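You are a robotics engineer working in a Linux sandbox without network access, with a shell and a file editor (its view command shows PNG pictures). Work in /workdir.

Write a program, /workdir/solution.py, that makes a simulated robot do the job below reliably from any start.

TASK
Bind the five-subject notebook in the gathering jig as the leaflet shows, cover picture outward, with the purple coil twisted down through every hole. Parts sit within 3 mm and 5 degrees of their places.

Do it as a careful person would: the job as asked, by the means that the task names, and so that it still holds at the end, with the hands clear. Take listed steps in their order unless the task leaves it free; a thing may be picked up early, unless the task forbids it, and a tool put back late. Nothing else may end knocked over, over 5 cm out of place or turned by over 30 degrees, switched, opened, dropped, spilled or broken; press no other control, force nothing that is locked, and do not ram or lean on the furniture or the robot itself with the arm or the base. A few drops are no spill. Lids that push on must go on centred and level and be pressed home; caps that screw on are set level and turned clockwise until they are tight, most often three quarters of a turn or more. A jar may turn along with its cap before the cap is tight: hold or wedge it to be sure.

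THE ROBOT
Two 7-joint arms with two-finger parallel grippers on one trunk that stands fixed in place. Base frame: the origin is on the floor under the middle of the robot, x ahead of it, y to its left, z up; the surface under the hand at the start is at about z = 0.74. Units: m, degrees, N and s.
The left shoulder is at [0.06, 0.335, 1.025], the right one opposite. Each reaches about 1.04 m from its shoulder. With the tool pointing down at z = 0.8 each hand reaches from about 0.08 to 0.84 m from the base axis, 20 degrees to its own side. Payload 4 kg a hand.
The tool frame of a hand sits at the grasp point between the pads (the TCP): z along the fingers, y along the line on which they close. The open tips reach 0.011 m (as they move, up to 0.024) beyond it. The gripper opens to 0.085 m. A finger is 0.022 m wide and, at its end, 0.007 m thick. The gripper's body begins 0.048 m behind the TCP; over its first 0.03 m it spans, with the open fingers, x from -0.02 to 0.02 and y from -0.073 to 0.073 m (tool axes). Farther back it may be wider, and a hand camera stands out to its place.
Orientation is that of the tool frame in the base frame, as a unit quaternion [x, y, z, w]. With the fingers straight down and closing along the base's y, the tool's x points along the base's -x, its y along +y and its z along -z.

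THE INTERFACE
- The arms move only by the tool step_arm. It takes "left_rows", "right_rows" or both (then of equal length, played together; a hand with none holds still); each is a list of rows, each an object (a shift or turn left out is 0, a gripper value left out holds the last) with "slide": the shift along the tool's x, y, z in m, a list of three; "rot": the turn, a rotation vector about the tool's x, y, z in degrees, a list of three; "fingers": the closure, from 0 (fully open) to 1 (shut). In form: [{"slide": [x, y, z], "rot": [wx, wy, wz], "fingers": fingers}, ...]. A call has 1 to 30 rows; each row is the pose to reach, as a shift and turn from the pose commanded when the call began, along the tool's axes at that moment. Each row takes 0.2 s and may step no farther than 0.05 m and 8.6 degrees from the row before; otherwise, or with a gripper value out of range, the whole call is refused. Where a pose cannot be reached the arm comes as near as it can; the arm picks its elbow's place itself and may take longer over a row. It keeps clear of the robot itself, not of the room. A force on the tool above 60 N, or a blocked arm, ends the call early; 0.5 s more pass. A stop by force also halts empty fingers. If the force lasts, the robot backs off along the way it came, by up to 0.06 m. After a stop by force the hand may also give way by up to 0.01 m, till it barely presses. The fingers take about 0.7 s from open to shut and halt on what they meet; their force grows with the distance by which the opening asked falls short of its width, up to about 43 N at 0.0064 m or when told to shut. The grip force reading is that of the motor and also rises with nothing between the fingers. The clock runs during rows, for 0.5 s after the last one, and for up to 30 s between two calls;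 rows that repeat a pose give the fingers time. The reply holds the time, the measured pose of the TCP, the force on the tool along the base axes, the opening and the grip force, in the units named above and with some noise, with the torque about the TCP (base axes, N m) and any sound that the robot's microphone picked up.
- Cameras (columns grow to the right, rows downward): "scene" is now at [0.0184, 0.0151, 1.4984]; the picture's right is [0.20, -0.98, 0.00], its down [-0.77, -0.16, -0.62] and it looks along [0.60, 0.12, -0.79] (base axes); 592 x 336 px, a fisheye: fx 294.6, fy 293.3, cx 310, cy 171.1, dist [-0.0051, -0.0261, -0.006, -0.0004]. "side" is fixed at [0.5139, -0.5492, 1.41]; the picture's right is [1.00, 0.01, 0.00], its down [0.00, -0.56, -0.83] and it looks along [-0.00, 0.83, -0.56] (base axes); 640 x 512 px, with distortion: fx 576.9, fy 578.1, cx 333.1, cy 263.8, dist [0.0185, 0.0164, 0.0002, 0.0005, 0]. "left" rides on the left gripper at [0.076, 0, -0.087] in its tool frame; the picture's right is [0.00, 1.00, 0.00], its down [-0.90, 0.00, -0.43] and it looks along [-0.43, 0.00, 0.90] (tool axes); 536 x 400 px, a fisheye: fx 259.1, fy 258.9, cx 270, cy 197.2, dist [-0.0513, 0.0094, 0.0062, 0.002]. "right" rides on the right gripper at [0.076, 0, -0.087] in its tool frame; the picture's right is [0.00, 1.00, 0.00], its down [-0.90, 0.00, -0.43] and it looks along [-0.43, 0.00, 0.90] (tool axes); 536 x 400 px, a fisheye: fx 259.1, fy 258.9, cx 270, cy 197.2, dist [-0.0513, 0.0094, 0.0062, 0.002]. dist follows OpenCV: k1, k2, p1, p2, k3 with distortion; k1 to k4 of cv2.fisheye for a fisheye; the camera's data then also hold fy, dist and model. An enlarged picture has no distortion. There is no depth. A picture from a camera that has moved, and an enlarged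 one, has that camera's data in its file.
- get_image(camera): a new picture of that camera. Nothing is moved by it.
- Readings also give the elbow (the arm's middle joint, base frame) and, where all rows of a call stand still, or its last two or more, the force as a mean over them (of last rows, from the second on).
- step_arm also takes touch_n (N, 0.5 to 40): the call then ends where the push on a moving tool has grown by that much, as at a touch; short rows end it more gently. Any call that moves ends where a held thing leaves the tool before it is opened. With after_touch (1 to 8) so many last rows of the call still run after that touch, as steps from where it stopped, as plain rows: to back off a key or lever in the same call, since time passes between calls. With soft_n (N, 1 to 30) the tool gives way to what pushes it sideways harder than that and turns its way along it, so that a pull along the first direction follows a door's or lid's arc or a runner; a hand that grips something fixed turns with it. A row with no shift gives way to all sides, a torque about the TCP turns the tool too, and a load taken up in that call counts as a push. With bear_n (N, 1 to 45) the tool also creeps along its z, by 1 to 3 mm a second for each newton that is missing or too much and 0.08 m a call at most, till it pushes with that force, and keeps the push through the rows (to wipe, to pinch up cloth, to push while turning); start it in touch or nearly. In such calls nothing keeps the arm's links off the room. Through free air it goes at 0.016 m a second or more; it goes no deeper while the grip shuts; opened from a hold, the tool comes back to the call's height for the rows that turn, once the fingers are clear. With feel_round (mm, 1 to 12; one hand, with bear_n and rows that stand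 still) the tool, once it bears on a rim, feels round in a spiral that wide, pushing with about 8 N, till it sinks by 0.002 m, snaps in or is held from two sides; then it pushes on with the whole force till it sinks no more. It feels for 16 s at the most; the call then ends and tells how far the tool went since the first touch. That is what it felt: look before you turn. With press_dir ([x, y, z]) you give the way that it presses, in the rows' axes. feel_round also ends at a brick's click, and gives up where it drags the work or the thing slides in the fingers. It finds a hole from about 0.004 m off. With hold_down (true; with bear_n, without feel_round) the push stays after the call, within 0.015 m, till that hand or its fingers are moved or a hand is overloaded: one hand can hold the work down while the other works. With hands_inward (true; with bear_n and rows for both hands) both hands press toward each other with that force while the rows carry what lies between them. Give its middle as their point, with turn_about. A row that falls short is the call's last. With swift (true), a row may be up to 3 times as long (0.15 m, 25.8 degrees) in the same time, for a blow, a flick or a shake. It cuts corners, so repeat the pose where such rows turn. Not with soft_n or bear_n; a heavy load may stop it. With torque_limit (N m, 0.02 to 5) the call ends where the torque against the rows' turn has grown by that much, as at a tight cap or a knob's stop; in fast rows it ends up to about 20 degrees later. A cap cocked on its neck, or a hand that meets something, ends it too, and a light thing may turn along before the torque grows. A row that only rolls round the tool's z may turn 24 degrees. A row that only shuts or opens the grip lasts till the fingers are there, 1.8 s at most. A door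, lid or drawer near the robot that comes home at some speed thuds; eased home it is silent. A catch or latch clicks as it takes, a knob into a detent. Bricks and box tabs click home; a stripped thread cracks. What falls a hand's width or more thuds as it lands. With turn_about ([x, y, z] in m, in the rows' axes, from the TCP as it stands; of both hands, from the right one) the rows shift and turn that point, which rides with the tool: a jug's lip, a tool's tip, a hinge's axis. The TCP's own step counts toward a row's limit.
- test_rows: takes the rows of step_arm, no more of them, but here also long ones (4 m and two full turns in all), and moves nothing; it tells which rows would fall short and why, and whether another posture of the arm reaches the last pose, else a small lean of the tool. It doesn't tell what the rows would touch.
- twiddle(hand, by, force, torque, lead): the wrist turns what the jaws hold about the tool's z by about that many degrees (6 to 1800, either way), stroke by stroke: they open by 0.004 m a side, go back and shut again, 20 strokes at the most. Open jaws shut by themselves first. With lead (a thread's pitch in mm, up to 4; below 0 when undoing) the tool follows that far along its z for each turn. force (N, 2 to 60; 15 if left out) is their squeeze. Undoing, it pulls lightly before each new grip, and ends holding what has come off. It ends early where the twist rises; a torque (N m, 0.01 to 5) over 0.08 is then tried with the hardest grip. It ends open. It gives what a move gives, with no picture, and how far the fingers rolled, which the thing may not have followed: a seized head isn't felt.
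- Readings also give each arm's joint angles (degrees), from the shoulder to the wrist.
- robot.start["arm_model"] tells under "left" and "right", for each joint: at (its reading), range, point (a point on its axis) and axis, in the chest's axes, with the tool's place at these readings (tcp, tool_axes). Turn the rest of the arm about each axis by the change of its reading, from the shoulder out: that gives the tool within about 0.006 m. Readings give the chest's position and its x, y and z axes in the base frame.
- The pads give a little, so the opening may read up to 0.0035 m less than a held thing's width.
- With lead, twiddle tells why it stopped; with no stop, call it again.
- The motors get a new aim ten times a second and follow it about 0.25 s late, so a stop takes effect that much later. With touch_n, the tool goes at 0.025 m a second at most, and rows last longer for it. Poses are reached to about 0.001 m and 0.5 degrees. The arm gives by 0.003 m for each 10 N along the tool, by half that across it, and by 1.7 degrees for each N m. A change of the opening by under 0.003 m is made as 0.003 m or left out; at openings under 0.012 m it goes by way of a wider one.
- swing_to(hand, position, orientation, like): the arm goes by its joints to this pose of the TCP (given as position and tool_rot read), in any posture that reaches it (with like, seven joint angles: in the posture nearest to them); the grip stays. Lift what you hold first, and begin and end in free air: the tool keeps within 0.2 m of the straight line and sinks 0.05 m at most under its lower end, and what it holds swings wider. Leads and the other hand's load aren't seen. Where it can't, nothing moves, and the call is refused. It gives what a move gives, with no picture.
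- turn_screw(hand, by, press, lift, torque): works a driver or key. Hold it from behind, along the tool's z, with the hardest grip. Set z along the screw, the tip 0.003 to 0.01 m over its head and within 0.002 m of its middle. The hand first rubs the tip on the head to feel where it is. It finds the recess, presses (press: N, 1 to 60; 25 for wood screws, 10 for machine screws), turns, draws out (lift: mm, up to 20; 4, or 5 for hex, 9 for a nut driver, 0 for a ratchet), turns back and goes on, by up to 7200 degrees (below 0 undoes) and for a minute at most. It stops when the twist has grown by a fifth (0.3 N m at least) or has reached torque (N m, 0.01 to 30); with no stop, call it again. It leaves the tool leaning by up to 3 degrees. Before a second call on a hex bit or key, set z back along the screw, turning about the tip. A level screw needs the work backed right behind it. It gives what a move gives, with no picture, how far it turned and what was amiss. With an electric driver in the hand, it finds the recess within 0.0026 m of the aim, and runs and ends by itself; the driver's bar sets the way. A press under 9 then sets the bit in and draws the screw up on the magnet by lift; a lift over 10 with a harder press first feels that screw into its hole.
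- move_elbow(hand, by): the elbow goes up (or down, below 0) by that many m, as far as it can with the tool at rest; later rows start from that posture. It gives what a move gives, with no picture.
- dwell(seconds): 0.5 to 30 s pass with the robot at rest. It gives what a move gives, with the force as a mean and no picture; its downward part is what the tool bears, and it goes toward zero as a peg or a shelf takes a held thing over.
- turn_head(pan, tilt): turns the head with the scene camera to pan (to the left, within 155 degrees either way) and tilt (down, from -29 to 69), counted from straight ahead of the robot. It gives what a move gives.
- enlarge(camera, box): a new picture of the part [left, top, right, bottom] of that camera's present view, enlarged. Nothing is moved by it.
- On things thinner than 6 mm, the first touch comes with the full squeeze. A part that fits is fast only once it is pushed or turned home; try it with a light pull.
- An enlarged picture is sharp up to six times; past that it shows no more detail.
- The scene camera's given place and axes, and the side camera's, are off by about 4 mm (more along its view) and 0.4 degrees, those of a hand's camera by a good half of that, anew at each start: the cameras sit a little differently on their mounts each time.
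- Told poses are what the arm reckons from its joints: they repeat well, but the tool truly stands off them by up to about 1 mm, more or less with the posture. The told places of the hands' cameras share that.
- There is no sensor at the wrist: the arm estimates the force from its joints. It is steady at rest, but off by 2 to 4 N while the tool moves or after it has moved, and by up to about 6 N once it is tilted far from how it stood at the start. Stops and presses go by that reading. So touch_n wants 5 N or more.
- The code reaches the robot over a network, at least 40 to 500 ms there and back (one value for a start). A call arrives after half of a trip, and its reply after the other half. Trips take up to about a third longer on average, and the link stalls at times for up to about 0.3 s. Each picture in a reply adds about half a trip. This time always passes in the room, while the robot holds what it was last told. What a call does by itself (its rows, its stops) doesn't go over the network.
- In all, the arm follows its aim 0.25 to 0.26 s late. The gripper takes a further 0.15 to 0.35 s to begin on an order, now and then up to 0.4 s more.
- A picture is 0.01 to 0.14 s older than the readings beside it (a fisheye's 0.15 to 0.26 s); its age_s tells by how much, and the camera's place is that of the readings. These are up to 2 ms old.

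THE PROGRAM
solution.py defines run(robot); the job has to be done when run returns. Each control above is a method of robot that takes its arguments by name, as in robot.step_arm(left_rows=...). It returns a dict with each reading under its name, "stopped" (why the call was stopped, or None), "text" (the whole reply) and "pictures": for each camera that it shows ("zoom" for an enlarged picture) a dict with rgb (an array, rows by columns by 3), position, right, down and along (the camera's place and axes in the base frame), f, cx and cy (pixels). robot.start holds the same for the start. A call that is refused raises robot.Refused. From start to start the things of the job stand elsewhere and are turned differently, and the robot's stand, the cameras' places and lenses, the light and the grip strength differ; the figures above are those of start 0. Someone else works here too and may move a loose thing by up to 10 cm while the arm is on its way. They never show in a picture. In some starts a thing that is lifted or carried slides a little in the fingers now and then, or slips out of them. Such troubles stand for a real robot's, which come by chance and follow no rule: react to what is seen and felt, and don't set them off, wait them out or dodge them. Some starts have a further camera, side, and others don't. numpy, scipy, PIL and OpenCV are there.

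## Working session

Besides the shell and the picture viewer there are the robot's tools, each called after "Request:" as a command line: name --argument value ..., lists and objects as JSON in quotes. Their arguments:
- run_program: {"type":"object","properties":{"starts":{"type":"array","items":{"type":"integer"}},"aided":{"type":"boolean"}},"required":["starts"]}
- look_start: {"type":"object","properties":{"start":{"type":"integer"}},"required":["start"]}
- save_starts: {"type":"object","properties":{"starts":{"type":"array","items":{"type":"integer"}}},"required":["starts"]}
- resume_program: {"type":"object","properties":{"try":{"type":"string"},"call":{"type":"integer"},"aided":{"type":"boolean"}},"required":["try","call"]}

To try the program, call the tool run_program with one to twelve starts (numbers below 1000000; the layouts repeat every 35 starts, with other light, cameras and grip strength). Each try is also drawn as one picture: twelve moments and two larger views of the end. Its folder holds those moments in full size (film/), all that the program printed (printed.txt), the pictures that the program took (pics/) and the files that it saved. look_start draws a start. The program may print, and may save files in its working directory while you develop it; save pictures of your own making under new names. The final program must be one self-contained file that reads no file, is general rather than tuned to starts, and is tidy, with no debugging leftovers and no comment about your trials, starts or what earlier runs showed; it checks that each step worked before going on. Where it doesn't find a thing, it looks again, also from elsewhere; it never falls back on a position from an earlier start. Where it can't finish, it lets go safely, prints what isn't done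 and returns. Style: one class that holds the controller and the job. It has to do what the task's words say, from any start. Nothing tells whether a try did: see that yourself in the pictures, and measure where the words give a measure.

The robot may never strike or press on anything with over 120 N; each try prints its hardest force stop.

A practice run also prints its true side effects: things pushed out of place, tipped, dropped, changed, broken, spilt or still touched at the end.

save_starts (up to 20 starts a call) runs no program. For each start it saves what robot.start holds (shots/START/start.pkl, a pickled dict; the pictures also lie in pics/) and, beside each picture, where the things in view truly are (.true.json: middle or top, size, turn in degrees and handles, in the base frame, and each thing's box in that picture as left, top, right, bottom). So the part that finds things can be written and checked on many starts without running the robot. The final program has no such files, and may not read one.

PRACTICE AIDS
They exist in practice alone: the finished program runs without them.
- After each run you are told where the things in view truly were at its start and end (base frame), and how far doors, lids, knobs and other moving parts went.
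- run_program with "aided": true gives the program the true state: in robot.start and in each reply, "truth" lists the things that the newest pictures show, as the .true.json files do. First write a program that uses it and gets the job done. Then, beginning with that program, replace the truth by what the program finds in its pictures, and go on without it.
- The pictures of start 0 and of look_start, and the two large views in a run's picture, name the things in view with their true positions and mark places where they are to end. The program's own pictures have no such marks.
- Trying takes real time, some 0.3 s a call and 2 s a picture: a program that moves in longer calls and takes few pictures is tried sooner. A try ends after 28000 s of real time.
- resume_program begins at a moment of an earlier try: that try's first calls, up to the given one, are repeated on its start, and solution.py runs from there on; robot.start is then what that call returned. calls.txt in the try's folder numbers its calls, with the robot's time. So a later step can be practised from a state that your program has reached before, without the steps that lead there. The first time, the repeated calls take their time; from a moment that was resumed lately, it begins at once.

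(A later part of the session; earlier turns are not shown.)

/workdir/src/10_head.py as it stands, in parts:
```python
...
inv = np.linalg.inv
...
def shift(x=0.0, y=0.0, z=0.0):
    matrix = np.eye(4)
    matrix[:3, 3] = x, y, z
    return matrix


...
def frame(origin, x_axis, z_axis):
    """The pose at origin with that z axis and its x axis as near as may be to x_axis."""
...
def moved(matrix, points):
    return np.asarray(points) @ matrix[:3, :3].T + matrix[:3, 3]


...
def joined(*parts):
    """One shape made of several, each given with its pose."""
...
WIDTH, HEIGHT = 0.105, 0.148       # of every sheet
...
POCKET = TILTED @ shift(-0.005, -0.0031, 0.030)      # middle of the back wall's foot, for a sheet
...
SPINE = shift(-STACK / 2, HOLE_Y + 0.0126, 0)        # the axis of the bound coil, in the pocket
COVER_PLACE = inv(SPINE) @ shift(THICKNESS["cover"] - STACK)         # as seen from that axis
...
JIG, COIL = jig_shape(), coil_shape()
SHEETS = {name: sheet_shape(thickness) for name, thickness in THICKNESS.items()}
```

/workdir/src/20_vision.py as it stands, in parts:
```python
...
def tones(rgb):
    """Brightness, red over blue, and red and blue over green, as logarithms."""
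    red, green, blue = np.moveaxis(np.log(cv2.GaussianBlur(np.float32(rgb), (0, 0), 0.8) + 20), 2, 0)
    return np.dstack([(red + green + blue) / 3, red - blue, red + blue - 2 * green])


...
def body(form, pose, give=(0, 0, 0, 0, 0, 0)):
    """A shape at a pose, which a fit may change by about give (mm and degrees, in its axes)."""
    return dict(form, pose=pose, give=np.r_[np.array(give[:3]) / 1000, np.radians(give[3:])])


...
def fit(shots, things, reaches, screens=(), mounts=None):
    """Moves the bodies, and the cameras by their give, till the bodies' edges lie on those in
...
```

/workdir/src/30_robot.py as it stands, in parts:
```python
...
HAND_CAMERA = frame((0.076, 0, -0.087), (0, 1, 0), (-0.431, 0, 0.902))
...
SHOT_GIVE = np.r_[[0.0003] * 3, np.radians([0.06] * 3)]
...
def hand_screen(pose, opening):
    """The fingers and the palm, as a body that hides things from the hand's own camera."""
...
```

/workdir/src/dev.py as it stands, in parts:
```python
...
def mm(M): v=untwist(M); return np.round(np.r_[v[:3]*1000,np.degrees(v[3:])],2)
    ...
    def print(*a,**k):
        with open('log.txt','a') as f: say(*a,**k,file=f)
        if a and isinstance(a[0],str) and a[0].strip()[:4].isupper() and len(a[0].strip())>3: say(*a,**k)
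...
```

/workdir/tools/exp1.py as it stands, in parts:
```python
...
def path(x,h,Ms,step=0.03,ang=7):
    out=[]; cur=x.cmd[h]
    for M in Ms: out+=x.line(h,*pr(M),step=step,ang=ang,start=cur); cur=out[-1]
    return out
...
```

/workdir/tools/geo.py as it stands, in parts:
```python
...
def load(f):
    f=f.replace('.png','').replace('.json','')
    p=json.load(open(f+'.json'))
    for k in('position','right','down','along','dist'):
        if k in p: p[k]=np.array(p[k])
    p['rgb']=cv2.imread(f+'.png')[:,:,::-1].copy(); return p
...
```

```bash
cd /workdir/runs; sed -n '166,400p' 034_start49/log.txt | cut -c1-220; echo ======; grep -n -A60 "^saved start_coil" 034_start51/log.txt | cut -c1-220 | head -70; grep -n "anchor" 034_start*/log.txt | cut -c1-120
```

```text
  -208 az -250 coil [ 1.8  2.   1.4  0.6 -0.7] 0.94 cover [-0.6  5.5  0.5] 0.47 lag 18 F [2.9, -1.2, 4.5] w 0.0296 t 523.6
regrip 0.307 15.0 [-11.8, 38.3, -26.4, 56.7, 0.8, 89.6, 58.7]
  -205 az -130 coil [ 2.   1.6  1.5  0.3 -0.9] 0.96 cover [-0.4  5.6  0.6] 0.47 lag 3 F [-0.9, -0.3, -0.8] w 0.0296 t 536.4
  -207 az -190 coil [0.9 1.2 0.7 0.9 4. ] 0.85 cover [-1.3  5.8  0.7] 0.54 lag 57 F [1.7, -1.3, 2.5] w 0.0292 t 539.5
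BACK -207 57 0.0050
   T b(-1.1 2.1 -0.5|0 80) p(-3.0 1.1 -0.8|0 80) p(-5.2 0.1 -0.2|0 80) p(-8.1 0.1 -0.7|0 80) p(-10.3 0.1 -0.1|0 80) p(-13.2 0.1 -0.6|0 80) f(-17.5 4.1 0.7|0 82) s(-1.8 56.1 147.6|171 105)
  -136 az -130 coil [-0.8  1.5  1.1 -0.   1. ] 0.94 cover [1.2 1.4 1.6] 0.97 lag 10 F [0.1, -1.0, 0.8] w 0.0292 t 542.9
STOPPED sweep stopped in row 12 (left hand): the held thing left the tool; the commanded pose is now the measured one
   156 az -190 coil [-6.1 -3.1 -2.1 -0.1  0.5] 0.20 cover [0.9 1.6 1.8] 0.91 lag 352 F [1.2, -1.3, 1.1] w 0.0273 t 546.0
BACK 156 352 0.0005
   T b(-1.1 2.1 -0.5|0 80) p(-3.0 1.1 -0.8|0 80) p(-5.2 1.1 -0.2|0 80) p(-8.3 1.1 0.3|0 80) p(-10.3 1.1 -0.1|0 80) p(-12.2 1.1 -0.4|0 80) f(-15.4 2.1 0.0|0 80) s(15.7 117.1 106.0|198 112)
Not done: twisting the coil in, the last check (the coil is not seen on the spine).
SETBACK the coil is not seen on the spine 549.6
saved end 549.6
======
134:saved start_coil 456.3
135-   -59 az -190 coil [ 1.1  4.2  0.5  0.2 -1.4] 0.90 cover [-2.8  5.2  0.2] 0.33 lag 0 F [1.2, 2.0, 4.5] w 0.0292 t 460.0
136-BACK -59 0 0.0056
137-   T b(-1.1 2.1 -0.5|0 80) p(-3.0 1.1 -0.8|0 80) p(-5.2 0.1 -0.2|0 80) p(-8.1 0.1 -0.7|0 80) p(-10.3 0.1 -0.1|0 80) p(-13.2 0.1 -0.6|0 80) f(-17.9 8.1 2.6|1 82) s(-11.5 59.1 151.0|-61 85)
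138-   T b(-1.1 2.1 -0.5|0 80) p(-3.0 1.1 -0.8|0 80) p(-5.2 0.1 -0.2|0 80) p(-8.1 0.1 -0.7|0 80) p(-10.3 0.1 -0.1|0 80) p(-13.2 0.1 -0.6|0 80) f(-17.9 8.1 2.6|1 82) s(-11.5 59.1 151.0|-61 85)
139-saved p0 460.0
140-     0 az -130 coil [ 0.9 -1.9  0.5 -1.   1.4] 0.94 cover [ 0.8 -0.3  0.4] 0.70 lag 0 F [2.9, -0.5, 2.2] w 0.0292 t 464.7
141-   T b(-1.1 1.1 -0.5|0 80) p(-3.0 0.1 -0.8|0 80) p(-5.2 0.1 -0.2|0 80) p(-8.1 0.1 -0.7|0 80) p(-10.3 0.1 -0.1|0 80) p(-12.2 0.1 -0.4|0 80) f(-15.2 1.1 -0.9|0 80) s(-7.6 54.1 151.7|-1 78)
142-saved p1500 464.7
143-   -59 az -190 coil [-0.4  2.8  1.  -0.3 -0.3] 0.98 cover [-2.7  5.  -0. ] 0.28 lag 0 F [2.7, 0.2, 4.4] w 0.0292 t 468.9
144-BACK -59 0 0.0054
145-   T b(-1.1 1.1 -0.5|0 80) p(-3.0 0.1 -0.8|0 80) p(-5.2 0.1 -0.2|0 80) p(-8.1 0.1 -0.7|0 80) p(-10.3 0.1 -0.1|0 80) p(-12.2 0.1 -0.4|0 80) f(-17.9 7.1 2.6|1 82) s(-11.5 58.1 151.0|-61 85)
146-   T b(-1.1 1.1 -0.5|0 80) p(-3.0 0.1 -0.8|0 80) p(-5.2 0.1 -0.2|0 80) p(-8.1 0.1 -0.7|0 80) p(-10.3 0.1 -0.1|0 80) p(-12.2 0.1 -0.4|0 80) f(-17.9 7.1 2.6|1 82) s(-11.5 58.1 151.0|-61 85)
147-saved p0 468.9
148-     0 az -130 coil [ 1.6 -1.4  1.4 -0.2  1.3] 0.64 cover [ 1.3 -0.8  0.4] 0.73 lag 0 F [0.6, 1.3, 1.9] w 0.0292 t 473.7
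149-   T b(-1.1 0.1 -0.5|0 80) p(-3.0 0.1 -0.8|0 80) p(-5.2 0.1 -0.2|0 80) p(-8.1 0.1 -0.7|0 80) p(-10.3 0.1 -0.1|0 80) p(-12.2 0.1 -0.4|0 80) f(-14.2 0.1 -0.8|0 80) s(-8.4 52.1 150.5|-1 77)
150-saved p1500 473.7
151-   -59 az -190 coil [-1.2 -2.   0.6 -1.8  1.1] 0.91 cover [-1.6  4.9 -0. ] 0.41 lag 0 F [1.2, -3.6, 4.0] w 0.0292 t 477.9
152-BACK -59 0 0.0046
153-   T b(-4.2 0.1 -0.0|0 83) p(-6.2 0.1 -0.4|0 83) p(-8.1 0.1 -0.7|0 83) p(-11.3 0.1 -0.2|0 83) p(-13.2 0.1 -0.6|0 83) p(-15.4 1.1 0.0|0 83) f(-17.7 4.1 1.7|0 83) s(-10.4 55.1 150.2|-62 86)
154-   T b(-4.2 0.1 -0.0|0 83) p(-6.2 0.1 -0.4|0 83) p(-8.1 0.1 -0.7|0 83) p(-11.3 0.1 -0.2|0 83) p(-13.2 0.1 -0.6|0 83) p(-15.4 1.1 0.0|0 83) f(-17.7 4.1 1.7|0 83) s(-10.4 55.1 150.2|-62 86)
155-saved p0 477.9
156-     0 az -130 coil [ 0.4 -1.9  1.4 -0.7  1.8] 0.65 cover [1.5 0.2 0.6] 0.75 lag 0 F [0.4, 0.7, 4.0] w 0.0292 t 482.5
157-   T b(-1.1 0.1 -0.5|0 80) p(-3.0 0.1 -0.8|0 80) p(-5.2 0.1 -0.2|0 80) p(-7.2 0.1 -0.5|0 80) p(-10.3 0.1 -0.1|0 80) p(-12.2 0.1 -0.4|0 80) f(-14.2 1.1 -0.8|0 80) s(-8.4 52.1 150.5|-1 77)
158-saved p1500 482.5
159-   -59 az -190 coil [-1.9 -1.4  0.7 -0.6  0.7] 0.89 cover [-2.4  3.6 -0.4] 0.39 lag 0 F [2.7, -0.8, 4.5] w 0.0292 t 486.6
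160-   T b(-4.2 0.1 -0.0|0 83) p(-6.2 0.1 -0.4|0 83) p(-9.1 0.1 -0.9|0 83) p(-11.3 0.1 -0.2|0 83) p(-13.2 0.1 -0.6|0 83) p(-15.4 1.1 0.0|0 83) f(-17.7 5.1 1.7|0 83) s(-11.4 54.1 150.0|-61 85)
161-saved p0 486.6
162-  -119 az -250 coil [ 3.6 -1.2  1.   0.3 -1.6] 0.91 cover [-1.9  5.7  0.2] 0.31 lag 0 F [3.7, -0.5, 6.8] w 0.0296 t 490.8
163-BACK -119 0 0.0053
164-   T b(-4.2 1.1 -0.0|0 83) p(-6.2 1.1 -0.4|0 83) p(-8.1 1.1 -0.7|0 83) p(-11.3 1.1 -0.2|0 83) p(-13.2 1.1 -0.6|0 83) p(-15.4 2.1 0.0|0 83) f(-17.9 7.1 2.6|0 82) s(-8.6 54.1 151.5|-87 89)
165-   -59 az -190 coil [0.2 0.8 1.1 0.  1.3] 0.94 cover [ 0.9 -0.4  0.7] 0.73 lag 0 F [0.9, 1.0, 2.2] w 0.0296 t 494.8
166-  -119 az -250 coil [-2.8  2.7  0.6 -1.   0.1] 0.96 cover [-0.7 -0.3  0.8] 0.71 lag 0 F [2.8, 1.5, 3.2] w 0.0296 t 498.5
167-regrip 0.3094 15.0 [-29.7, 35.9, -26.7, 68.7, -17.3, 80.5, 77.1]
168-  -119 az -130 coil [-0.2  2.6  1.3  0.2 -0.2] 0.99 cover [ 0.9 -0.2  0.7] 0.74 lag 0 F [1.1, 0.2, 0.2] w 0.0296 t 514.0
169-  -176 az -190 coil [ 4.3  0.3  1.1  0.4 -2.2] 0.85 cover [-0.3  4.3 -0.5] 0.54 lag 3 F [1.6, 1.3, 4.8] w 0.0296 t 517.7
170-  -236 az -250 coil [ 3.4  1.1  1.4  0.2 -0.4] 0.54 cover [-2.6  3.2 -0.2] 0.36 lag 0 F [3.0, 1.7, 5.2] w 0.0303 t 521.4
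171-regrip 0.3063 15.0 [-11.3, 38.4, -19.5, 53.7, 0.2, 93.9, 64.2]
172-  -236 az -130 coil [ 1.1 -1.2  0.8  0.4 -0.8] 0.52 cover [-2.4  5.  -0.3] 0.29 lag 0 F [0.7, -1.7, 2.9] w 0.0296 t 536.5
173-  -263 az -190 coil [ 0.6  1.1  1.3 -0.5  0.2] 0.45 cover [-0.5  3.2 -1.1] 0.48 lag 32 F [0.9, 0.0, 0.6] w 0.0292 t 540.2
174-BACK -263 32 0.0026
175-   T b(-1.1 1.1 -0.5|0 80) p(-3.0 1.1 -0.8|0 80) p(-5.2 1.1 -0.2|0 80) p(-8.1 1.1 -0.7|0 80) p(-10.3 2.1 -0.1|0 80) p(-15.2 2.1 -0.9|0 82) f(-17.3 2.1 -0.3|0 82) s(-9.9 58.1 147.2|111 93)
176-  -203 az -130 coil [ 1.5 -0.2  0.3  0.8 -0.4] 0.62 cover [-0.4  4.1 -0.2] 0.51 lag 0 F [1.1, -1.7, 2.0] w 0.0292 t 544.4
177-  -256 az -190 coil [ 1.2  0.2  1.3 -0.2 -0.2] 0.45 cover [-0.2  4.5 -0.6] 0.51 lag 7 F [1.8, -1.0, 2.4] w 0.0292 t 548.1
178-STOPPED sweep stopped in row 12 (left hand): the held thing left the tool; the commanded pose is now the measured one
179-  -212 az -250 coil [ 5.3 -3.8  3.4 -0.1  0.6] 0.24 cover [-1.2  1.2  0.8] 0.73 lag 104 F [-0.4, -1.2, 1.4] w 0.0258 t 551.6
180-BACK -212 104 0.0017
181-   T b(-1.1 3.1 -0.5|0 80) p(-3.0 2.1 -0.8|0 80) p(-5.2 2.1 -0.2|0 80) p(-8.1 3.1 -0.7|0 80) p(-10.3 4.1 -0.1|0 80) p(-14.2 0.1 -0.8|0 81) f(-16.4 2.1 -0.1|0 81) s(31.2 111.1 104.7|88 59)
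182-Not done: twisting the coil in, the last check (the coil is not seen on the spine).
183-SETBACK the coil is not seen on the spine 556.1
184-saved end 556.1
034_start35/log.txt:117:anchor [-1.9   1.1  -0.45  0.13  0.12  0.11] 0.91
034_start35/log.txt:128:anchor [-0.12  1.01  0.51  0.04  0.23 -0.01] 0.95
034_start35/log.txt:221:anchor [ 0.03 -1.84 -0.18 -0.35  0.27  0.37] 0.76
034_start35/log.txt:344:anchor [ 0.43  0.06  0.7   0.19  0.04 -0.08] 0.83
034_start36/log.txt:126:anchor [ 0.85 -0.1  -1.96  0.37  0.14  0.1 ] 0.94
034_start36/log.txt:137:anchor [ 0.04  0.61  0.21 -0.11  0.13 -0.12] 0.95
034_start36/log.txt:233:anchor [ 0.08 -1.36  0.29 -0.35  0.07  0.14] 0.78
034_start36/log.txt:355:anchor [ 0.54 -0.42  0.37  0.21  0.16 -0.21] 0.92
034_start37/log.txt:117:anchor [-1.35 -0.06 -2.22  0.12  0.15  0.08] 0.93
034_start37/log.txt:128:anchor [ 0.14  0.86 -0.14 -0.07  0.03  0.  ] 0.95
034_start37/log.txt:221:anchor [-0.94 -1.2   0.17 -0.27  0.24  0.08] 0.84
034_start37/log.txt:363:anchor [ 0.36  0.11  0.52  0.13  0.02 -0.1 ] 0.96
034_start38/log.txt:117:anchor [ 1.54  0.79  0.89 -0.04  0.21 -0.06] 0.95
034_start38/log.txt:128:anchor [-0.23 -0.08  0.54 -0.2   0.14 -0.43] 0.96
034_start38/log.txt:225:anchor [ 0.2  -0.86 -0.44  0.13 -0.03  0.44] 0.72
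034_start38/log.txt:348:anchor [-0.31 -0.08  0.02  0.07  0.17  0.02] 0.91
034_start46/log.txt:117:anchor [-1.14  2.1   0.37  0.24  0.38  0.06] 0.95
034_start46/log.txt:128:anchor [-0.49  0.53  0.76 -0.12  0.05 -0.17] 0.95
034_start46/log.txt:233:anchor [ 0.44 -1.87 -0.39 -0.   -0.02  0.36] 0.73
034_start46/log.txt:352:anchor [ 0.21  0.28  1.01  0.15 -0.06 -0.04] 0.84
034_start47/log.txt:145:anchor [ 1.28 -1.19 -2.54  0.05  0.12  0.05] 0.93
034_start47/log.txt:156:anchor [-0.19  0.43 -0.17 -0.21  0.04 -0.28] 0.96
034_start47/log.txt:249:anchor [-0.64 -1.38  0.08 -0.16  0.3   0.15] 0.77
034_start47/log.txt:382:anchor [ 0.14 -0.23  0.55  0.25  0.13 -0.01] 0.95
034_start49/log.txt:117:anchor [-0.26 -0.75  0.74  0.08  0.32 -0.04] 0.80
034_start49/log.txt:128:anchor [ 0.34  0.95 -0.79 -0.14  0.11 -0.03] 0.78
034_start51/log.txt:117:anchor [-4.21 -1.37 -1.77  0.19  0.14 -0.06] 0.78
034_start51/log.txt:128:anchor [-0.33  0.21 -0.88  0.06  0.22 -0.09] 0.71
034_start53/log.txt:117:anchor [-1.27  1.48 -0.15  0.23  0.18  0.15] 0.92
034_start53/log.txt:128:anchor [ 0.61  0.42  0.93 -0.05  0.1  -0.03] 0.97
034_start54/log.txt:131:anchor [ 0.81  0.15 -0.46  0.04  0.46 -0.05] 0.90
034_start54/log.txt:142:anchor [-0.34  0.34  0.49 -0.06  0.24 -0.21] 0.95
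034_start54/log.txt:238:anchor [-0.18  0.59 -0.53 -0.27 -0.12  0.2 ] 0.61
034_start54/log.txt:357:anchor [-0.   -1.51  0.42  0.21  0.24  0.54] 0.80
```

View /workdir/runs/034_start49/n041.jpg

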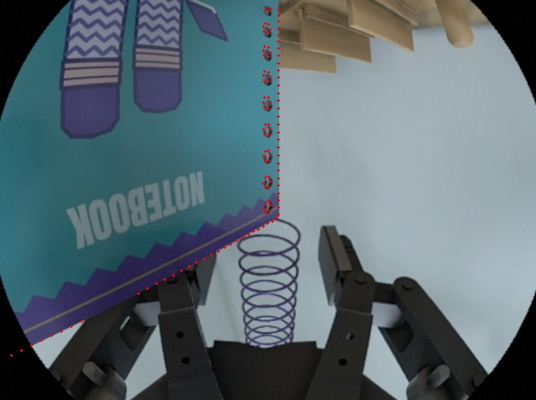

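```bash
cd /workdir/runs; python3 -c "
import cv2,numpy as np
a=[cv2.imread(f) for f in ['034_start49/n037.jpg','034_start49/n041.jpg','034_start51/n037.jpg','034_start51/n041.jpg']]
a=[cv2.resize(i,None,fx=1.7,fy=1.7,interpolation=cv2.INTER_CUBIC) for i in a]
cv2.imwrite('/workdir/v/a.png',np.vstack([np.hstack(a[:2]),np.hstack(a[2:])]))"; sed -n '106,134p' 034_start51/log.txt | cut -c1-200; cat /workdir/tools/lib.py /workdir/tools/k1.py
```

```text
tamp 25 1
   T b(-1.1 1.1 -0.5|0 80) p(-3.0 0.1 -0.8|0 80) p(-6.2 0.1 -0.4|0 80) p(-8.1 0.1 -0.7|0 80) p(-10.3 0.1 -0.1|0 80) p(-13.2 0.1 -0.6|0 80) f(-15.4 1.1 0.0|0 80)
tamp at 0.57 0.47
   T b(-1.1 1.1 -0.5|0 80) p(-3.0 0.1 -0.8|0 80) p(-6.2 0.1 -0.4|0 80) p(-8.1 0.1 -0.7|0 80) p(-10.3 0.1 -0.1|0 80) p(-13.2 0.1 -0.6|0 80) f(-15.4 1.1 0.0|0 80)
tamp at 0.57 0.88
   T b(-1.1 1.1 -0.5|0 80) p(-3.0 0.1 -0.8|0 80) p(-6.2 0.1 -0.4|0 80) p(-8.1 0.1 -0.7|0 80) p(-10.3 0.1 -0.1|0 80) p(-13.2 0.1 -0.6|0 80) f(-15.4 1.1 0.0|0 80)
edgejig [ 1.09  0.93  1.02  0.12 -0.12  0.11] 0.86
edge [0.4] [0.34] 0.006
   [n036 t402]
saved square_stack 401.9
right [-0.3, 52.3, -63.5, 117.8, -7.6, -43.9, -137.9]
anchor [-4.21 -1.37 -1.77  0.19  0.14 -0.06] 0.78
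   [n037 t425]
 coil None [ 3.08  1.79  0.15  0.4  -2.81 -7.03] [0.86 0.85 0.72 0.69 0.44 0.35 0.32 0.21]
   [n038 t425]
take coil 30 -130 [ 28.  10.  17. 122.  41.  41. -98.]
 coil left [ 3.58  2.38  0.13  0.08 -2.77  1.98] [0.6  0.6  0.5  0.38 0.36 0.28 0.27 0.22]
   [n039 t431]
coil l 439.0 [0.4896, 0.424, 0.8987] F [1.4, -2.6, 4.4] T [0.13, 0.26, 0.24] w 0.0292 j7 -107.0 
   [n040 t445]
     0 az -130 coil [ 2.4  3.4 12.6 -0.7  0.2] 0.98 cover [0.4 1.5 0.5] 0.81 lag 0 F [2.0, 0.8, 2.5] w 0.0292 t 445.2
     0 az -130 coil [-0.3  0.3 12.5 -0.1  0.3] 0.97 cover [0.3 1.3 0.5] 0.80 lag 0 F [2.2, 1.5, 2.3] w 0.0292 t 447.7
anchor [-0.33  0.21 -0.88  0.06  0.22 -0.09] 0.71
   [n041 t450]
   [n042 t452]
     0 az -130 coil [-0.1  0.3 13.6 -0.   0.1] 0.95 cover [0.6 1.  0.6] 0.75 lag 0 F [2.0, 1.9, 1.7] w 0.0292 t 451.7
     0 az -130 coil [-1.1 -0.9  4.8 -0.2  0.2] 0.97 cover [-0.3 -0.2 -0. ] 0.72 lag 0 F [2.5, -0.7, 2.6] w 0.0292 t 454.1
     0 az -130 coil [ 0.6 -0.4  0.6 -0.1 -0.2] 0.97 cover [-0.2  0.1  0.2] 0.69 lag 0 F [3.4, -0.3, 4.8] w 0.0292 t 456.3
saved start_coil 456.3
import sys,pickle,glob,time,os
exec(''.join(open('/workdir/src/'+f).read() for f in sorted(os.listdir('/workdir/src')) if f[0].isdigit())+open('/workdir/src/dev.py').read())
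class Fake:
    class Refused(Exception): pass
def fake(n):
    r=Fake(); r.start=pickle.load(open(f'/workdir/shots/{n}/start.pkl','rb')); return Binder(r)
exec(open('/workdir/tools/lib.py').read())
import re
def gauges(run):
    L=[]
    for n in 'p1000 p2000 p3000 p4000 p5000 p5500 threaded end'.split():
        f=f'/workdir/runs/{run}/{n}_log.pkl'
        if os.path.exists(f): L+=[e for e in pickle.load(open(f,'rb')) if 'gauge' in e]
    lines=[l for l in open(f'/workdir/runs/{run}/log.txt') if re.match(r'^ +-?\d+ az',l)]
    assert len(L)==len(lines)
    total=0
    for e,l in zip(L,lines):
        lag=round(float(re.search(r'lag (-?\d+)',l)[1])/3.6)*3.6
        e['dead']=e['phase']-total; e['lag']=lag; total+=lag
    return L,total
def shot_of(e):
    s=dict(e['gauge']); s['rgb']=cv2.imdecode(s.pop('jpg'),1); s['tones']=tones(s['rgb']); return s
if __name__=='__main__':
  for s in (39,40,41,42,44,45,48,52):
    L,total=gauges(f'033_start{s}')
    T=[re.search(r's\((\S+) (\S+) (\S+)\|(\S+)',l) for l in open(f'/workdir/runs/033_start{s}/log.txt') if l.startswith('   T')]
    T=[t for t in T if t]
    print(s,'first yaw',T[0][4],'end yaw',[t[4] for t in T[-6:]],'dead end',round(L[-1]['dead']+5760),'est',round(L[-1]['phase']+5760), 'z',[t[3] for t in T[-6:]])
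```

View /workdir/v/a.png

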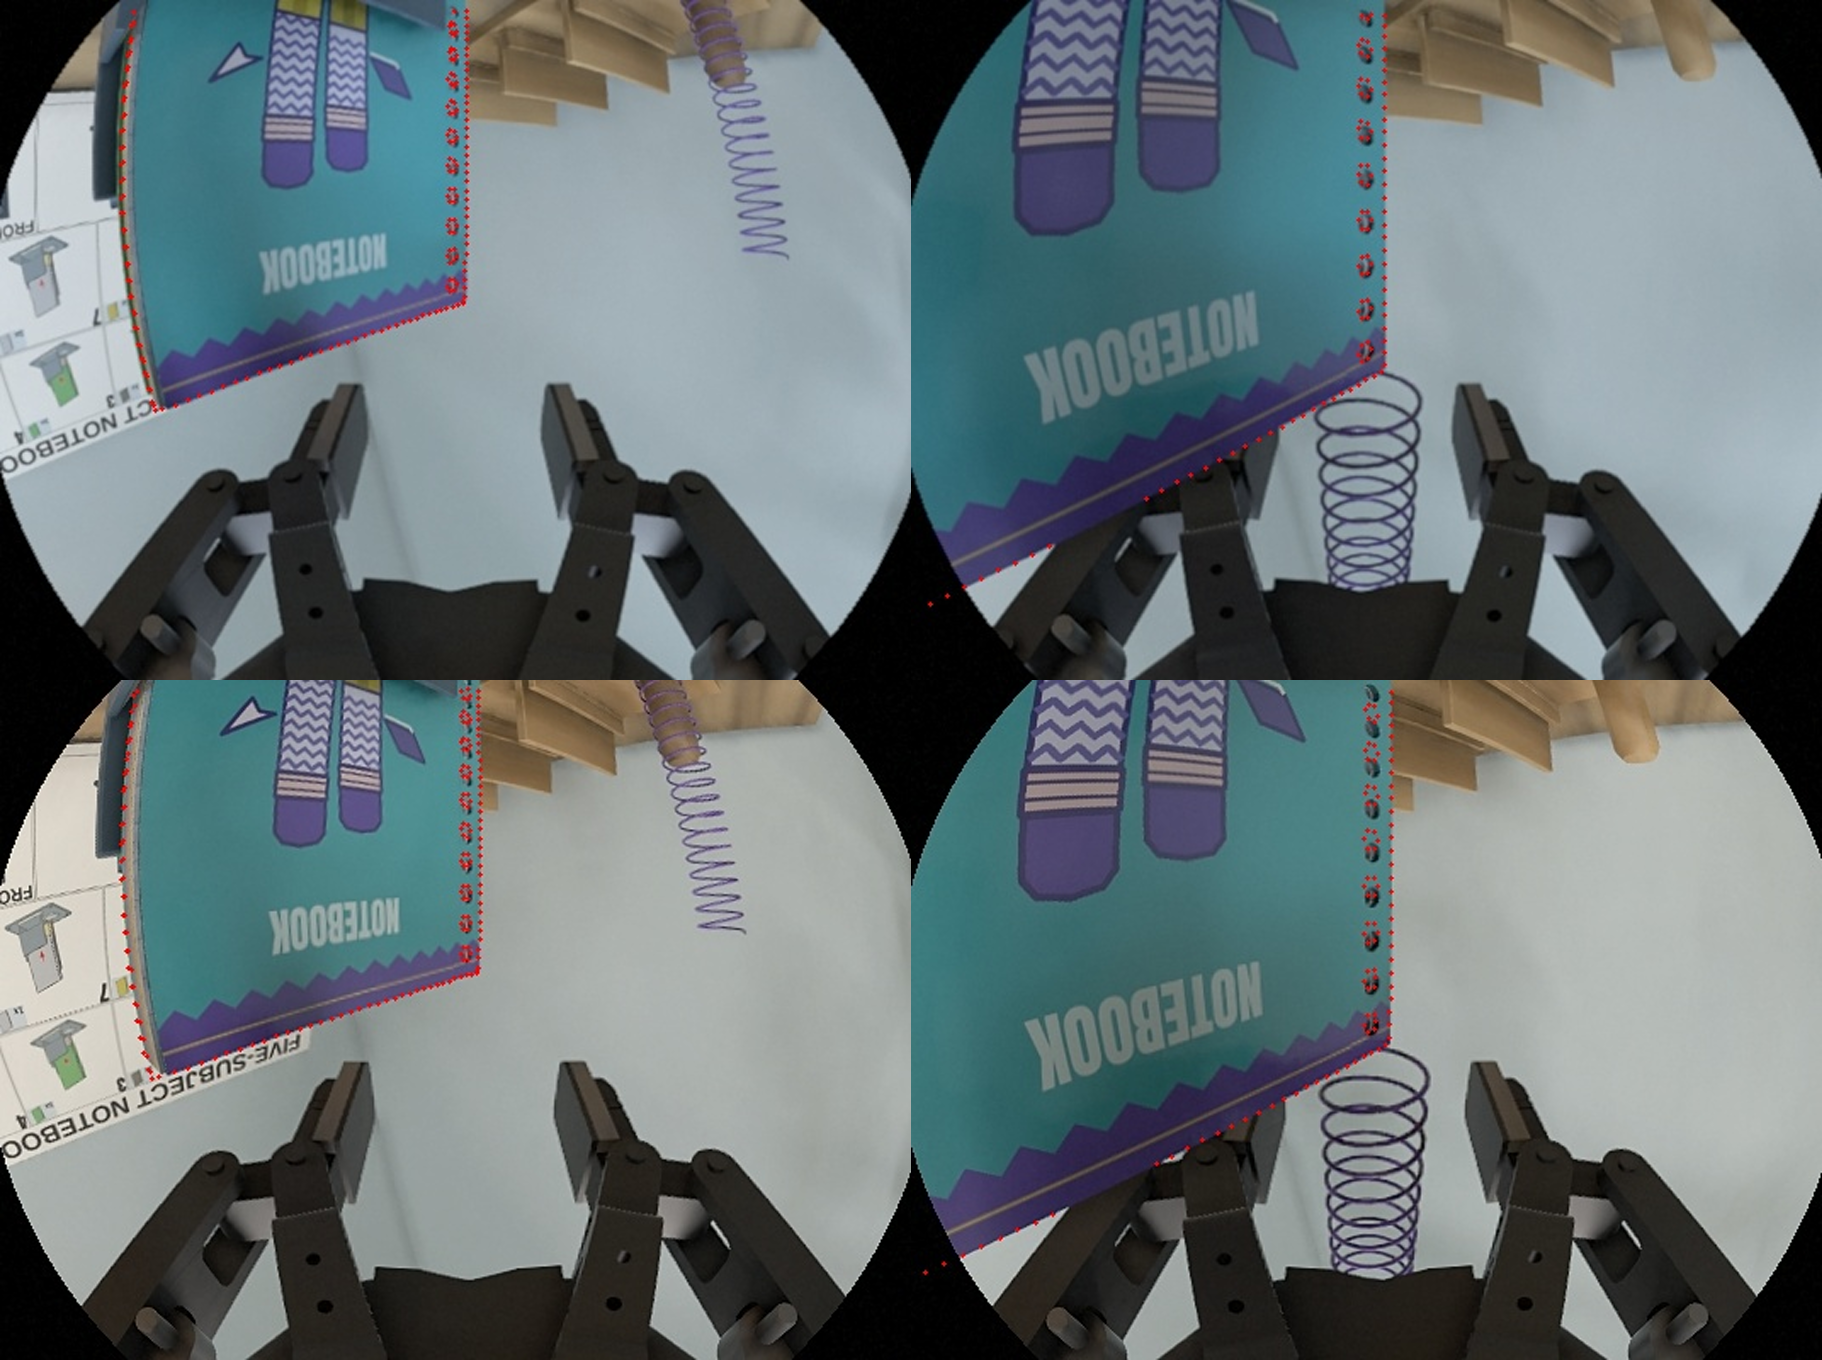

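```bash
cd /workdir/runs; ls 034_start49/pics | tail -60 | tr '\n' ' '; cat 034_start49/pics/$(ls 034_start49/pics | grep right.json | tail -1); echo; grep -n "get_image\|enlarge" 034_start49/calls.txt | tail -70 | head -50; nproc
```

```text
251_scene.json 251_scene.png 253_right.json 253_right.png 260_right.json 260_right.png 262_right.json 262_right.png 263_scene.json 263_scene.png 265_right.json 265_right.png 267_right.json 267_right.png 268_scene.json 268_scene.png 270_right.json 270_right.png 272_right.json 272_right.png 273_scene.json 273_scene.png 275_right.json 275_right.png 277_right.json 277_right.png 279_right.json 279_right.png 280_scene.json 280_scene.png 282_right.json 282_right.png 284_right.json 284_right.png 291_right.json 291_right.png 293_right.json 293_right.png 295_right.json 295_right.png 296_scene.json 296_scene.png 298_right.json 298_right.png 300_right.json 300_right.png 307_right.json 307_right.png 309_right.json 309_right.png 310_scene.json 310_scene.png 312_right.json 312_right.png 314_right.json 314_right.png 315_scene.json 315_scene.png 317_right.json 317_right.png {"position": [0.5129, 0.1618, 0.8882], "right": [-0.8076, 0.5717, 0.1449], "down": [-0.0001, -0.2457, 0.9693], "along": [0.5897, 0.7829, 0.1984], "f": 259.1, "cx": 270.0, "cy": 197.2, "fy": 258.9, "dist": [-0.0513, 0.0094, 0.0062, 0.002], "model": "fisheye", "age_s": 0.254}
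115:115 264.9 s get_image
116:116 264.9 s enlarge
119:119 268.8 s enlarge
120:120 268.9 s get_image
122:122 270.6 s enlarge
123:123 270.7 s get_image
127:127 280.5 s enlarge
133:133 289.8 s enlarge
134:134 290.1 s get_image
135:135 290.2 s enlarge
138:138 293.1 s enlarge
139:139 293.2 s get_image
141:141 294.9 s enlarge
142:142 295.0 s get_image
146:146 304.6 s enlarge
152:152 313.8 s enlarge
153:153 314.0 s get_image
154:154 314.1 s enlarge
157:157 324.7 s enlarge
158:158 324.8 s get_image
160:160 326.5 s enlarge
161:161 326.6 s get_image
165:165 336.2 s enlarge
171:171 345.6 s enlarge
172:172 346.0 s get_image
180:180 369.5 s get_image
185:185 376.0 s get_image
190:190 382.7 s get_image
194:194 399.7 s enlarge
198:198 422.4 s get_image
199:199 422.5 s enlarge
202:202 426.9 s enlarge
203:203 427.0 s get_image
208:208 439.3 s enlarge
210:210 441.2 s enlarge
212:212 442.9 s get_image
214:214 444.0 s get_image
216:216 445.9 s get_image
218:218 447.4 s get_image
220:220 450.6 s get_image
221:221 450.7 s get_image
223:223 453.8 s get_image
230:230 466.9 s get_image
232:232 470.0 s get_image
233:233 470.2 s get_image
235:235 473.2 s get_image
237:237 476.3 s get_image
238:238 476.5 s get_image
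240:240 479.5 s get_image
242:242 482.6 s get_image
2
```

```bash
cd /workdir; cat > tools/m1.py <<'E'
exec(open('/workdir/tools/lib.py').read())
import json,re
def anchors(run):
    d=f'/workdir/runs/{run}/'
    if not os.path.exists(d+'start_coil.pkl'): return None
    st=pickle.load(open(d+'start_coil.pkl','rb')); t0=pickle.load(open(d+'square_stack.pkl','rb'))['last']['time_s']
    calls={int(l.split()[0]):float(l.split()[1]) for l in open(d+'calls.txt') if l[0].isdigit()}
    fs=[f for f in sorted(os.listdir(d+'pics')) if f.endswith('right.png') and calls.get(int(f[:3]),0)>t0+1][:2]
    out=[]
    for f in fs:
        p=json.load(open(d+'pics/'+f[:-3]+'json')); p['rgb']=np.ascontiguousarray(cv2.imread(d+'pics/'+f)[:,:,::-1])
        told=frame(p['position'],p['right'],p['along'])
        out.append(dict(p,camera='right',eye=told@st['mount']['right'],tones=tones(p['rgb']),give=SHOT_GIVE,arms=np.zeros((0,4)),screens=[hand_screen(told@inv(HAND_CAMERA),0.055)]))
    return st,out
RUNS=[r for r in sorted(os.listdir('/workdir/runs')) if r[:3] in('033','034')]
if __name__=='__main__':
  for run in RUNS:
    A=anchors(run)
    if not A: continue
    st,shots=A; seen0=st['jigs']['right']@POCKET@SPINE
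    form=joined((SHEETS['cover'],COVER_PLACE))
    for k,shot in enumerate(shots):
        t=time.time(); res=[]
        sight=(inv(seen0)@shot['eye'])[:3,3]-(0,-.012,.11); sight/=np.linalg.norm(sight)
        for d in (-6,-3,0,3,6):
          for z in (-2,0,2):
            th=body(form,seen0@shift(*sight*d/1000)@shift(z=z/1000),(2,2,2,.4,.4,.4))
            fit([dict(shot)],[th],(2,1.2,1.2,.8,.6),[body(JIG,st['jigs']['right'])]); res.append(th)
        res.sort(key=lambda t:-t['support'])
        M=shift(z=.13)
        print(run,k,mm(inv(M)@inv(seen0)@res[0]['pose']@M),np.round([r['support'] for r in res[::2]],2),'used',mm(inv(M)@inv(seen0)@st['seen']@M)[:3],'%.1f'%(time.time()-t))
E
python3 tools/m1.py
```

```text
034_start35 0 [-3.82 -2.49 -1.5   0.08  0.12 -0.06] [0.79 0.72 0.69 0.66 0.6  0.58 0.43 0.41] used [-1.22  1.73  0.06] 0.1
034_start35 1 [-1.22  1.65  0.03  0.03  0.37  0.1 ] [0.94 0.75 0.66 0.47 0.46 0.45 0.42 0.38] used [-1.22  1.73  0.06] 0.1
034_start36 0 [ 1.18 -0.93 -2.06  0.34  0.15  0.1 ] [0.94 0.82 0.8  0.71 0.69 0.66 0.58 0.38] used [ 1.5  -0.08 -1.75] 0.1
034_start36 1 [ 1.69  0.33 -1.81  0.17  0.19 -0.08] [0.95 0.95 0.78 0.69 0.59 0.54 0.5  0.49] used [ 1.5  -0.08 -1.75] 0.1
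034_start37 0 [-1.03 -0.34 -2.31  0.1   0.15  0.07] [0.93 0.81 0.74 0.71 0.62 0.61 0.46 0.41] used [-0.81  0.69 -2.36] 0.1
034_start37 1 [-0.76  0.74 -2.31  0.06  0.1   0.03] [0.96 0.95 0.92 0.75 0.68 0.6  0.51 0.46] used [-0.81  0.69 -2.36] 0.1
034_start38 0 [ 2.17  1.17  1.01 -0.    0.13 -0.07] [0.98 0.97 0.82 0.78 0.73 0.68 0.66 0.58] used [2.12 1.28 1.43] 0.1
034_start38 1 [ 1.89  1.06  1.43 -0.2   0.28 -0.4 ] [0.97 0.95 0.8  0.68 0.67 0.64 0.61 0.56] used [2.12 1.28 1.43] 0.1
034_start46 0 [-0.24  1.58  0.47  0.34  0.3   0.02] [0.94 0.83 0.79 0.77 0.71 0.71 0.61 0.57] used [-0.65  2.35  1.14] 0.1
034_start46 1 [-0.75  2.21  1.1  -0.1   0.43 -0.09] [0.91 0.68 0.66 0.56 0.45 0.44 0.41 0.39] used [-0.65  2.35  1.14] 0.1
034_start47 0 [ 1.53 -1.31 -2.64  0.03  0.11  0.05] [0.93 0.79 0.71 0.7  0.67 0.59 0.48 0.42] used [ 1.44 -0.41 -2.71] 0.1
034_start47 1 [ 1.53 -0.22 -2.68 -0.04  0.05 -0.33] [0.95 0.73 0.72 0.58 0.51 0.49 0.48 0.43] used [ 1.44 -0.41 -2.71] 0.1
034_start49 0 [2.3  1.81 1.54 0.04 0.18 0.05] [0.95 0.82 0.79 0.78 0.76 0.6  0.58 0.46] used [ 1.06  0.33 -0.05] 0.1
034_start49 1 [ 2.54  2.83  0.75  0.03  0.22 -0.27] [0.97 0.96 0.86 0.74 0.69 0.67 0.6  0.5 ] used [ 1.06  0.33 -0.05] 0.1
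034_start51 0 [ 1.9   2.62  0.32  0.05  0.11 -0.01] [0.7  0.67 0.67 0.63 0.61 0.6  0.54 0.52] used [-3.72 -1.74 -2.65] 0.1
034_start51 1 [-4.89 -3.54 -3.53  0.13  0.24 -0.04] [0.7  0.64 0.5  0.5  0.49 0.45 0.45 0.3 ] used [-3.72 -1.74 -2.65] 0.1
034_start53 0 [-0.84  1.01 -0.11  0.28  0.09  0.12] [0.93 0.91 0.78 0.76 0.67 0.66 0.62 0.55] used [-0.04  1.49  0.78] 0.1
034_start54 0 [ 1.82  0.04 -0.54  0.04  0.5  -0.06] [0.91 0.87 0.81 0.77 0.74 0.68 0.62 0.41] used [2.06 0.51 0.02] 0.1
034_start54 1 [ 1.94  0.53  0.1   0.15  0.4  -0.25] [0.96 0.96 0.8  0.78 0.76 0.69 0.61 0.59] used [2.06 0.51 0.02] 0.1
```

```bash
cd /workdir; grep -h "^tune\|^scene" runs/034_start51/log.txt runs/034_start49/log.txt runs/034_start35/log.txt; ls runs/033_start39 | grep pkl; cat > tools/m2.py <<'E'
exec(open('/workdir/tools/m1.py').read().split("if __name__")[0])
for run in RUNS:
    A=anchors(run)
    if not A: continue
    st,shots=A; seen0=st['jigs']['right']@POCKET@SPINE
    form=joined((SHEETS['cover'],COVER_PLACE))
    for k,shot in enumerate(shots):
        t=time.time(); res=[]; scr=[body(JIG,st['jigs']['right'])]
        rough=body(form,seen0,(2,2,2,.4,.4,.4)); fit([dict(shot)],[rough],(4,3,2),scr)
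        sight=shot['eye'][:3,3]-moved(rough['pose']@COVER_PLACE,(0,WIDTH/2,HEIGHT)); sight/=np.linalg.norm(sight)
        for d in range(-14,15,2):
            th=body(form,shift(*sight*d/1000)@rough['pose'],(1,1,1,.4,.4,.4))
            fit([dict(shot)],[th],(1.2,1.2,.8,.6),scr); res.append(th)
        sup=np.round([r['support'] for r in res],2)
        res.sort(key=lambda t:-t['support'])
        M=shift(z=.13)
        print(run,k,mm(inv(M)@inv(seen0)@res[0]['pose']@M),sup,'used',mm(inv(M)@inv(seen0)@st['seen']@M)[:3],'%.1f'%(time.time()-t))
E
python3 tools/m2.py
```

```text
tune left 4 [558.66 242.64 740.79  -0.04  -0.07   0.13] [ 0.07 -0.21 -2.84  0.07 -0.04 -0.16] 0.82
tune right 4 [557.25 242.4  739.01  -0.02   0.01  -0.02] [-0.87  0.86  0.46  0.09  0.    0.14] 0.86
scene [-1.6   0.18 -0.82  0.11  0.11 -0.24]
tune left 4 [558.39 192.68 739.92   0.05   0.02   0.16] [-0.09 -0.14 -0.86 -0.03  0.02 -0.12] 0.87
tune right 4 [558.81 193.21 737.46   0.08  -0.02   0.01] [ 1.41 -1.59 -1.59 -0.27 -0.2   0.13] 0.83
scene [-1.9   2.62  2.07 -0.19 -0.18  0.05]
tune left 4 [608.34 141.61 740.56   0.1   -0.09  -0.08] [ 0.48 -0.95  0.79 -0.11  0.   -0.04] 0.8
tune right 4 [609.23 142.88 739.16   0.1   -0.1   -0.1 ] [-1.71  0.88 -0.91  0.05  0.22  0.17] 0.8
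scene [-1.08  2.12  6.37 -0.02 -0.02  0.05]
end.pkl
end_log.pkl
p1000.pkl
p1000_log.pkl
p2000.pkl
p2000_log.pkl
p3000.pkl
p3000_log.pkl
p4000.pkl
p4000_log.pkl
p5000.pkl
p5000_log.pkl
p5500.pkl
p5500_log.pkl
squared.pkl
squared_log.pkl
threaded.pkl
threaded_log.pkl
034_start35 0 [-1.63  0.81 -0.43  0.17  0.19  0.11] [0.55 0.56 0.59 0.61 0.64 0.7  0.72 0.93 0.75 0.79 0.59 0.55 0.67 0.55 0.6 ] used [-1.22  1.73  0.06] 0.1
034_start35 1 [-0.99  2.02  0.09  0.24  0.18 -0.05] [0.6  0.65 0.69 0.72 0.69 0.91 0.94 0.94 0.89 0.7  0.65 0.63 0.68 0.69 0.69] used [-1.22  1.73  0.06] 0.1
034_start36 0 [ 1.23 -0.96 -2.08  0.34  0.17  0.1 ] [0.54 0.55 0.56 0.58 0.61 0.69 0.71 0.93 0.76 0.83 0.6  0.64 0.63 0.57 0.59] used [ 1.5  -0.08 -1.75] 0.1
034_start36 1 [ 1.65  0.17 -1.8   0.09  0.32 -0.01] [0.63 0.65 0.67 0.67 0.68 0.73 0.94 0.95 0.91 0.76 0.67 0.63 0.66 0.67 0.68] used [ 1.5  -0.08 -1.75] 0.1
034_start37 0 [-1.04 -0.34 -2.28  0.13  0.14  0.05] [0.52 0.54 0.6  0.61 0.63 0.7  0.71 0.93 0.81 0.84 0.61 0.65 0.6  0.58 0.63] used [-0.81  0.69 -2.36] 0.1
034_start37 1 [-0.8   0.69 -2.45 -0.09  0.22  0.11] [0.67 0.67 0.69 0.66 0.66 0.68 0.93 0.94 0.95 0.9  0.65 0.64 0.6  0.67 0.68] used [-0.81  0.69 -2.36] 0.1
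034_start38 0 [ 2.3   1.25  0.97  0.    0.12 -0.15] [0.55 0.55 0.56 0.56 0.57 0.69 0.98 0.97 0.81 0.82 0.63 0.59 0.67 0.57 0.56] used [2.12 1.28 1.43] 0.1
034_start38 1 [ 1.8   0.75  1.35 -0.32  0.4  -0.36] [0.64 0.63 0.69 0.7  0.71 0.96 0.97 0.97 0.73 0.64 0.61 0.61 0.61 0.64 0.65] used [2.12 1.28 1.43] 0.1
034_start46 0 [-0.21  1.57  0.33  0.22  0.42  0.05] [0.53 0.55 0.55 0.54 0.64 0.71 0.93 0.94 0.7  0.77 0.62 0.58 0.63 0.55 0.54] used [-0.65  2.35  1.14] 0.1
034_start46 1 [-0.6   2.45  1.12  0.08  0.26 -0.18] [0.66 0.72 0.66 0.71 0.74 0.92 0.94 0.91 0.79 0.64 0.66 0.61 0.69 0.68 0.66] used [-0.65  2.35  1.14] 0.1
034_start47 0 [ 1.57 -1.34 -2.61  0.05  0.11  0.04] [0.55 0.56 0.59 0.6  0.59 0.65 0.69 0.93 0.78 0.83 0.69 0.68 0.68 0.56 0.61] used [ 1.44 -0.41 -2.71] 0.1
034_start47 1 [ 1.37 -0.53 -2.71 -0.22  0.26 -0.16] [0.67 0.71 0.72 0.69 0.72 0.72 0.8  0.96 0.98 0.97 0.75 0.62 0.62 0.65 0.68] used [ 1.44 -0.41 -2.71] 0.1
034_start49 0 [2.33 1.81 1.57 0.1  0.16 0.01] [0.53 0.55 0.56 0.61 0.67 0.96 0.88 0.81 0.76 0.61 0.61 0.72 0.59 0.58 0.57] used [ 1.06  0.33 -0.05] 0.1
034_start49 1 [ 2.43  2.56  0.67 -0.15  0.42 -0.15] [0.62 0.72 0.73 0.76 0.94 0.96 0.96 0.8  0.73 0.68 0.62 0.66 0.68 0.7  0.7 ] used [ 1.06  0.33 -0.05] 0.1
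034_start51 0 [-1.59  1.8  -0.81  0.23  0.04  0.05] [0.59 0.62 0.62 0.69 0.72 0.88 0.87 0.78 0.82 0.56 0.72 0.73 0.58 0.56 0.56] used [-3.72 -1.74 -2.65] 0.1
034_start51 1 [-0.76  2.81 -0.47  0.21  0.32  0.02] [0.66 0.65 0.69 0.72 0.8  0.96 0.97 0.97 0.81 0.72 0.7  0.66 0.69 0.71 0.68] used [-3.72 -1.74 -2.65] 0.1
034_start53 0 [-0.87  0.96 -0.18  0.23  0.22  0.14] [0.55 0.56 0.6  0.6  0.62 0.7  0.71 0.93 0.79 0.76 0.68 0.59 0.62 0.58 0.62] used [-0.04  1.49  0.78] 0.1
034_start54 0 [ 1.88  0.11 -0.15  0.36  0.37 -0.12] [0.53 0.56 0.56 0.57 0.58 0.63 0.91 0.91 0.77 0.8  0.58 0.53 0.6  0.69 0.64] used [2.06 0.51 0.02] 0.1
034_start54 1 [ 2.04  0.53  0.11  0.15  0.41 -0.29] [0.72 0.69 0.65 0.68 0.73 0.91 0.97 0.96 0.86 0.68 0.65 0.65 0.7  0.67 0.68] used [2.06 0.51 0.02] 0.1
```

```bash
cd /workdir/runs; grep -c BACK 034_*/log.txt | tr '\n' ' '; echo; grep -h "^BACK\|^STOPP" 034_start{35,36,37,38,46,47,54}/log.txt | cut -c1-100; echo ==== 43; tail -32 034_start43/log.txt | cut -c1-230
```

```text
034_start35/log.txt:0 034_start36/log.txt:1 034_start37/log.txt:3 034_start38/log.txt:1 034_start43/log.txt:1 034_start46/log.txt:2 034_start47/log.txt:2 034_start49/log.txt:8 034_start50/log.txt:1 034_start51/log.txt:7 034_start53/log.txt:2 034_start54/log.txt:0 
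BACK -2643 0 0.0046
BACK -2660 43 0.0015
BACK -2771 50 0.0045
BACK -2287 0 0.0049
BACK -539 0 0.0050
BACK -2311 28 0.0026
STOPPED sweep stopped in row 10 (left hand): the held thing left the tool; the commanded pose is now
BACK -2674 32 0.0035
BACK -2649 25 0.0009
==== 43
plan back board left 0 1 15 [  38.   43.    1.   49.    0.   87. -131.]
 find back board left rack [-0.86  0.38  0.05] 0.77 sheet [ 0.1   0.54 -0.03  0.12 -0.04 -0.08] 0.75 True
   [n002 t146]
 find back board left rack [ 0.5  -0.33 -0.04] 0.80 sheet [-0.11  0.3  -0.03  0.09  0.07  0.  ] 0.74 True
   [n003 t150]
shut l 154.9 [0.5577, -0.0351, 0.9151] F [0.5, 0.0, 2.4] T [-0.11, -0.03, 0.09] w 0.0017 j7 -127.0 
 held [-0.13  0.01  0.96  0.08 -0.12  0.73] 0.90
   [n004 t160]
in 0.0 l 167.1 [0.6157, 0.1406, 0.9327] F [1.2, 3.1, 1.4] T [-0.51, 0.13, 0.22] w 0.0017 j7 -108.1 
 stack [-0.07  1.63 -0.13  0.22 -0.48 -0.87] 0.80 [-0.07 -0.02 -0.01]
   [n005 t172]
   T b(-1.1 1.1 -0.5|0 80)
 find green None rack [ 0.44 -7.49 -0.08] 0.75 sheet [-0.    0.   -0.01  0.02  0.06  0.18] 0.78 True
   [n006 t172]
plan green left 15 1 30 [-10.  44.  -6.  52. -11.  73. -89.]
 find green left rack [0.41 1.01 0.07] 0.67 sheet [-0.12  0.29  0.   -0.05  0.02 -0.46] 0.69 True
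   [n007 t178]
 find green left rack [-0.06  0.42 -0.1 ] 0.68 sheet [-0.25  0.39 -0.01 -0.04  0.2  -0.24] 0.77 True
   [n008 t181]
shut l 187.0 [0.7425, 0.3429, 0.9152] F [0.4, -0.5, 0.0] T [0.06, -0.08, -0.04] w 0.0023 j7 -93.1 
 held [-1.59  0.01  0.01 -0.16  1.33 -0.37] 0.61
   [n009 t193]
in 9.3 l 199.4 [0.616, 0.1484, 0.9395] F [-0.3, 1.1, 0.9] T [-0.21, -0.1, 0.1] w 0.0023 j7 -98.8 stopped in row 20 (left hand): the force on the tool changed by as much as was asked; the commanded pose now lies on the row's line, 
 held [-0.12  0.01  0.46 -0.24  0.15 -0.22] 0.60
   [n010 t202]
in 9.2 l 208.7 [0.6162, 0.1483, 0.9397] F [0.9, 0.6, 3.4] T [-0.08, 0.15, 0.09] w 0.0023 j7 -98.4 stopped in row 20 (left hand): the force on the tool changed by as much as was asked; the commanded pose now lies on the row's line,
 held [ 0.02  0.    0.23 -0.27 -0.06 -0.3 ] 0.62
   [n011 t212]
in 9.0 l 218.1 [0.6154, 0.1489, 0.9399] F [0.3, -0.8, 2.7] T [0.22, -0.05, -0.06] w 0.0023 j7 -97.6 stopped in row 20 (left hand): the force on the tool changed by as much as was asked; the commanded pose now lies on the row's lin
Not done: gathering the sheets, squaring the stack, bringing the coil, twisting the coil in, the last check (the green sheet does not go into the pocket).
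SETBACK the green sheet does not go into the pocket 220.8
saved end 220.8
```

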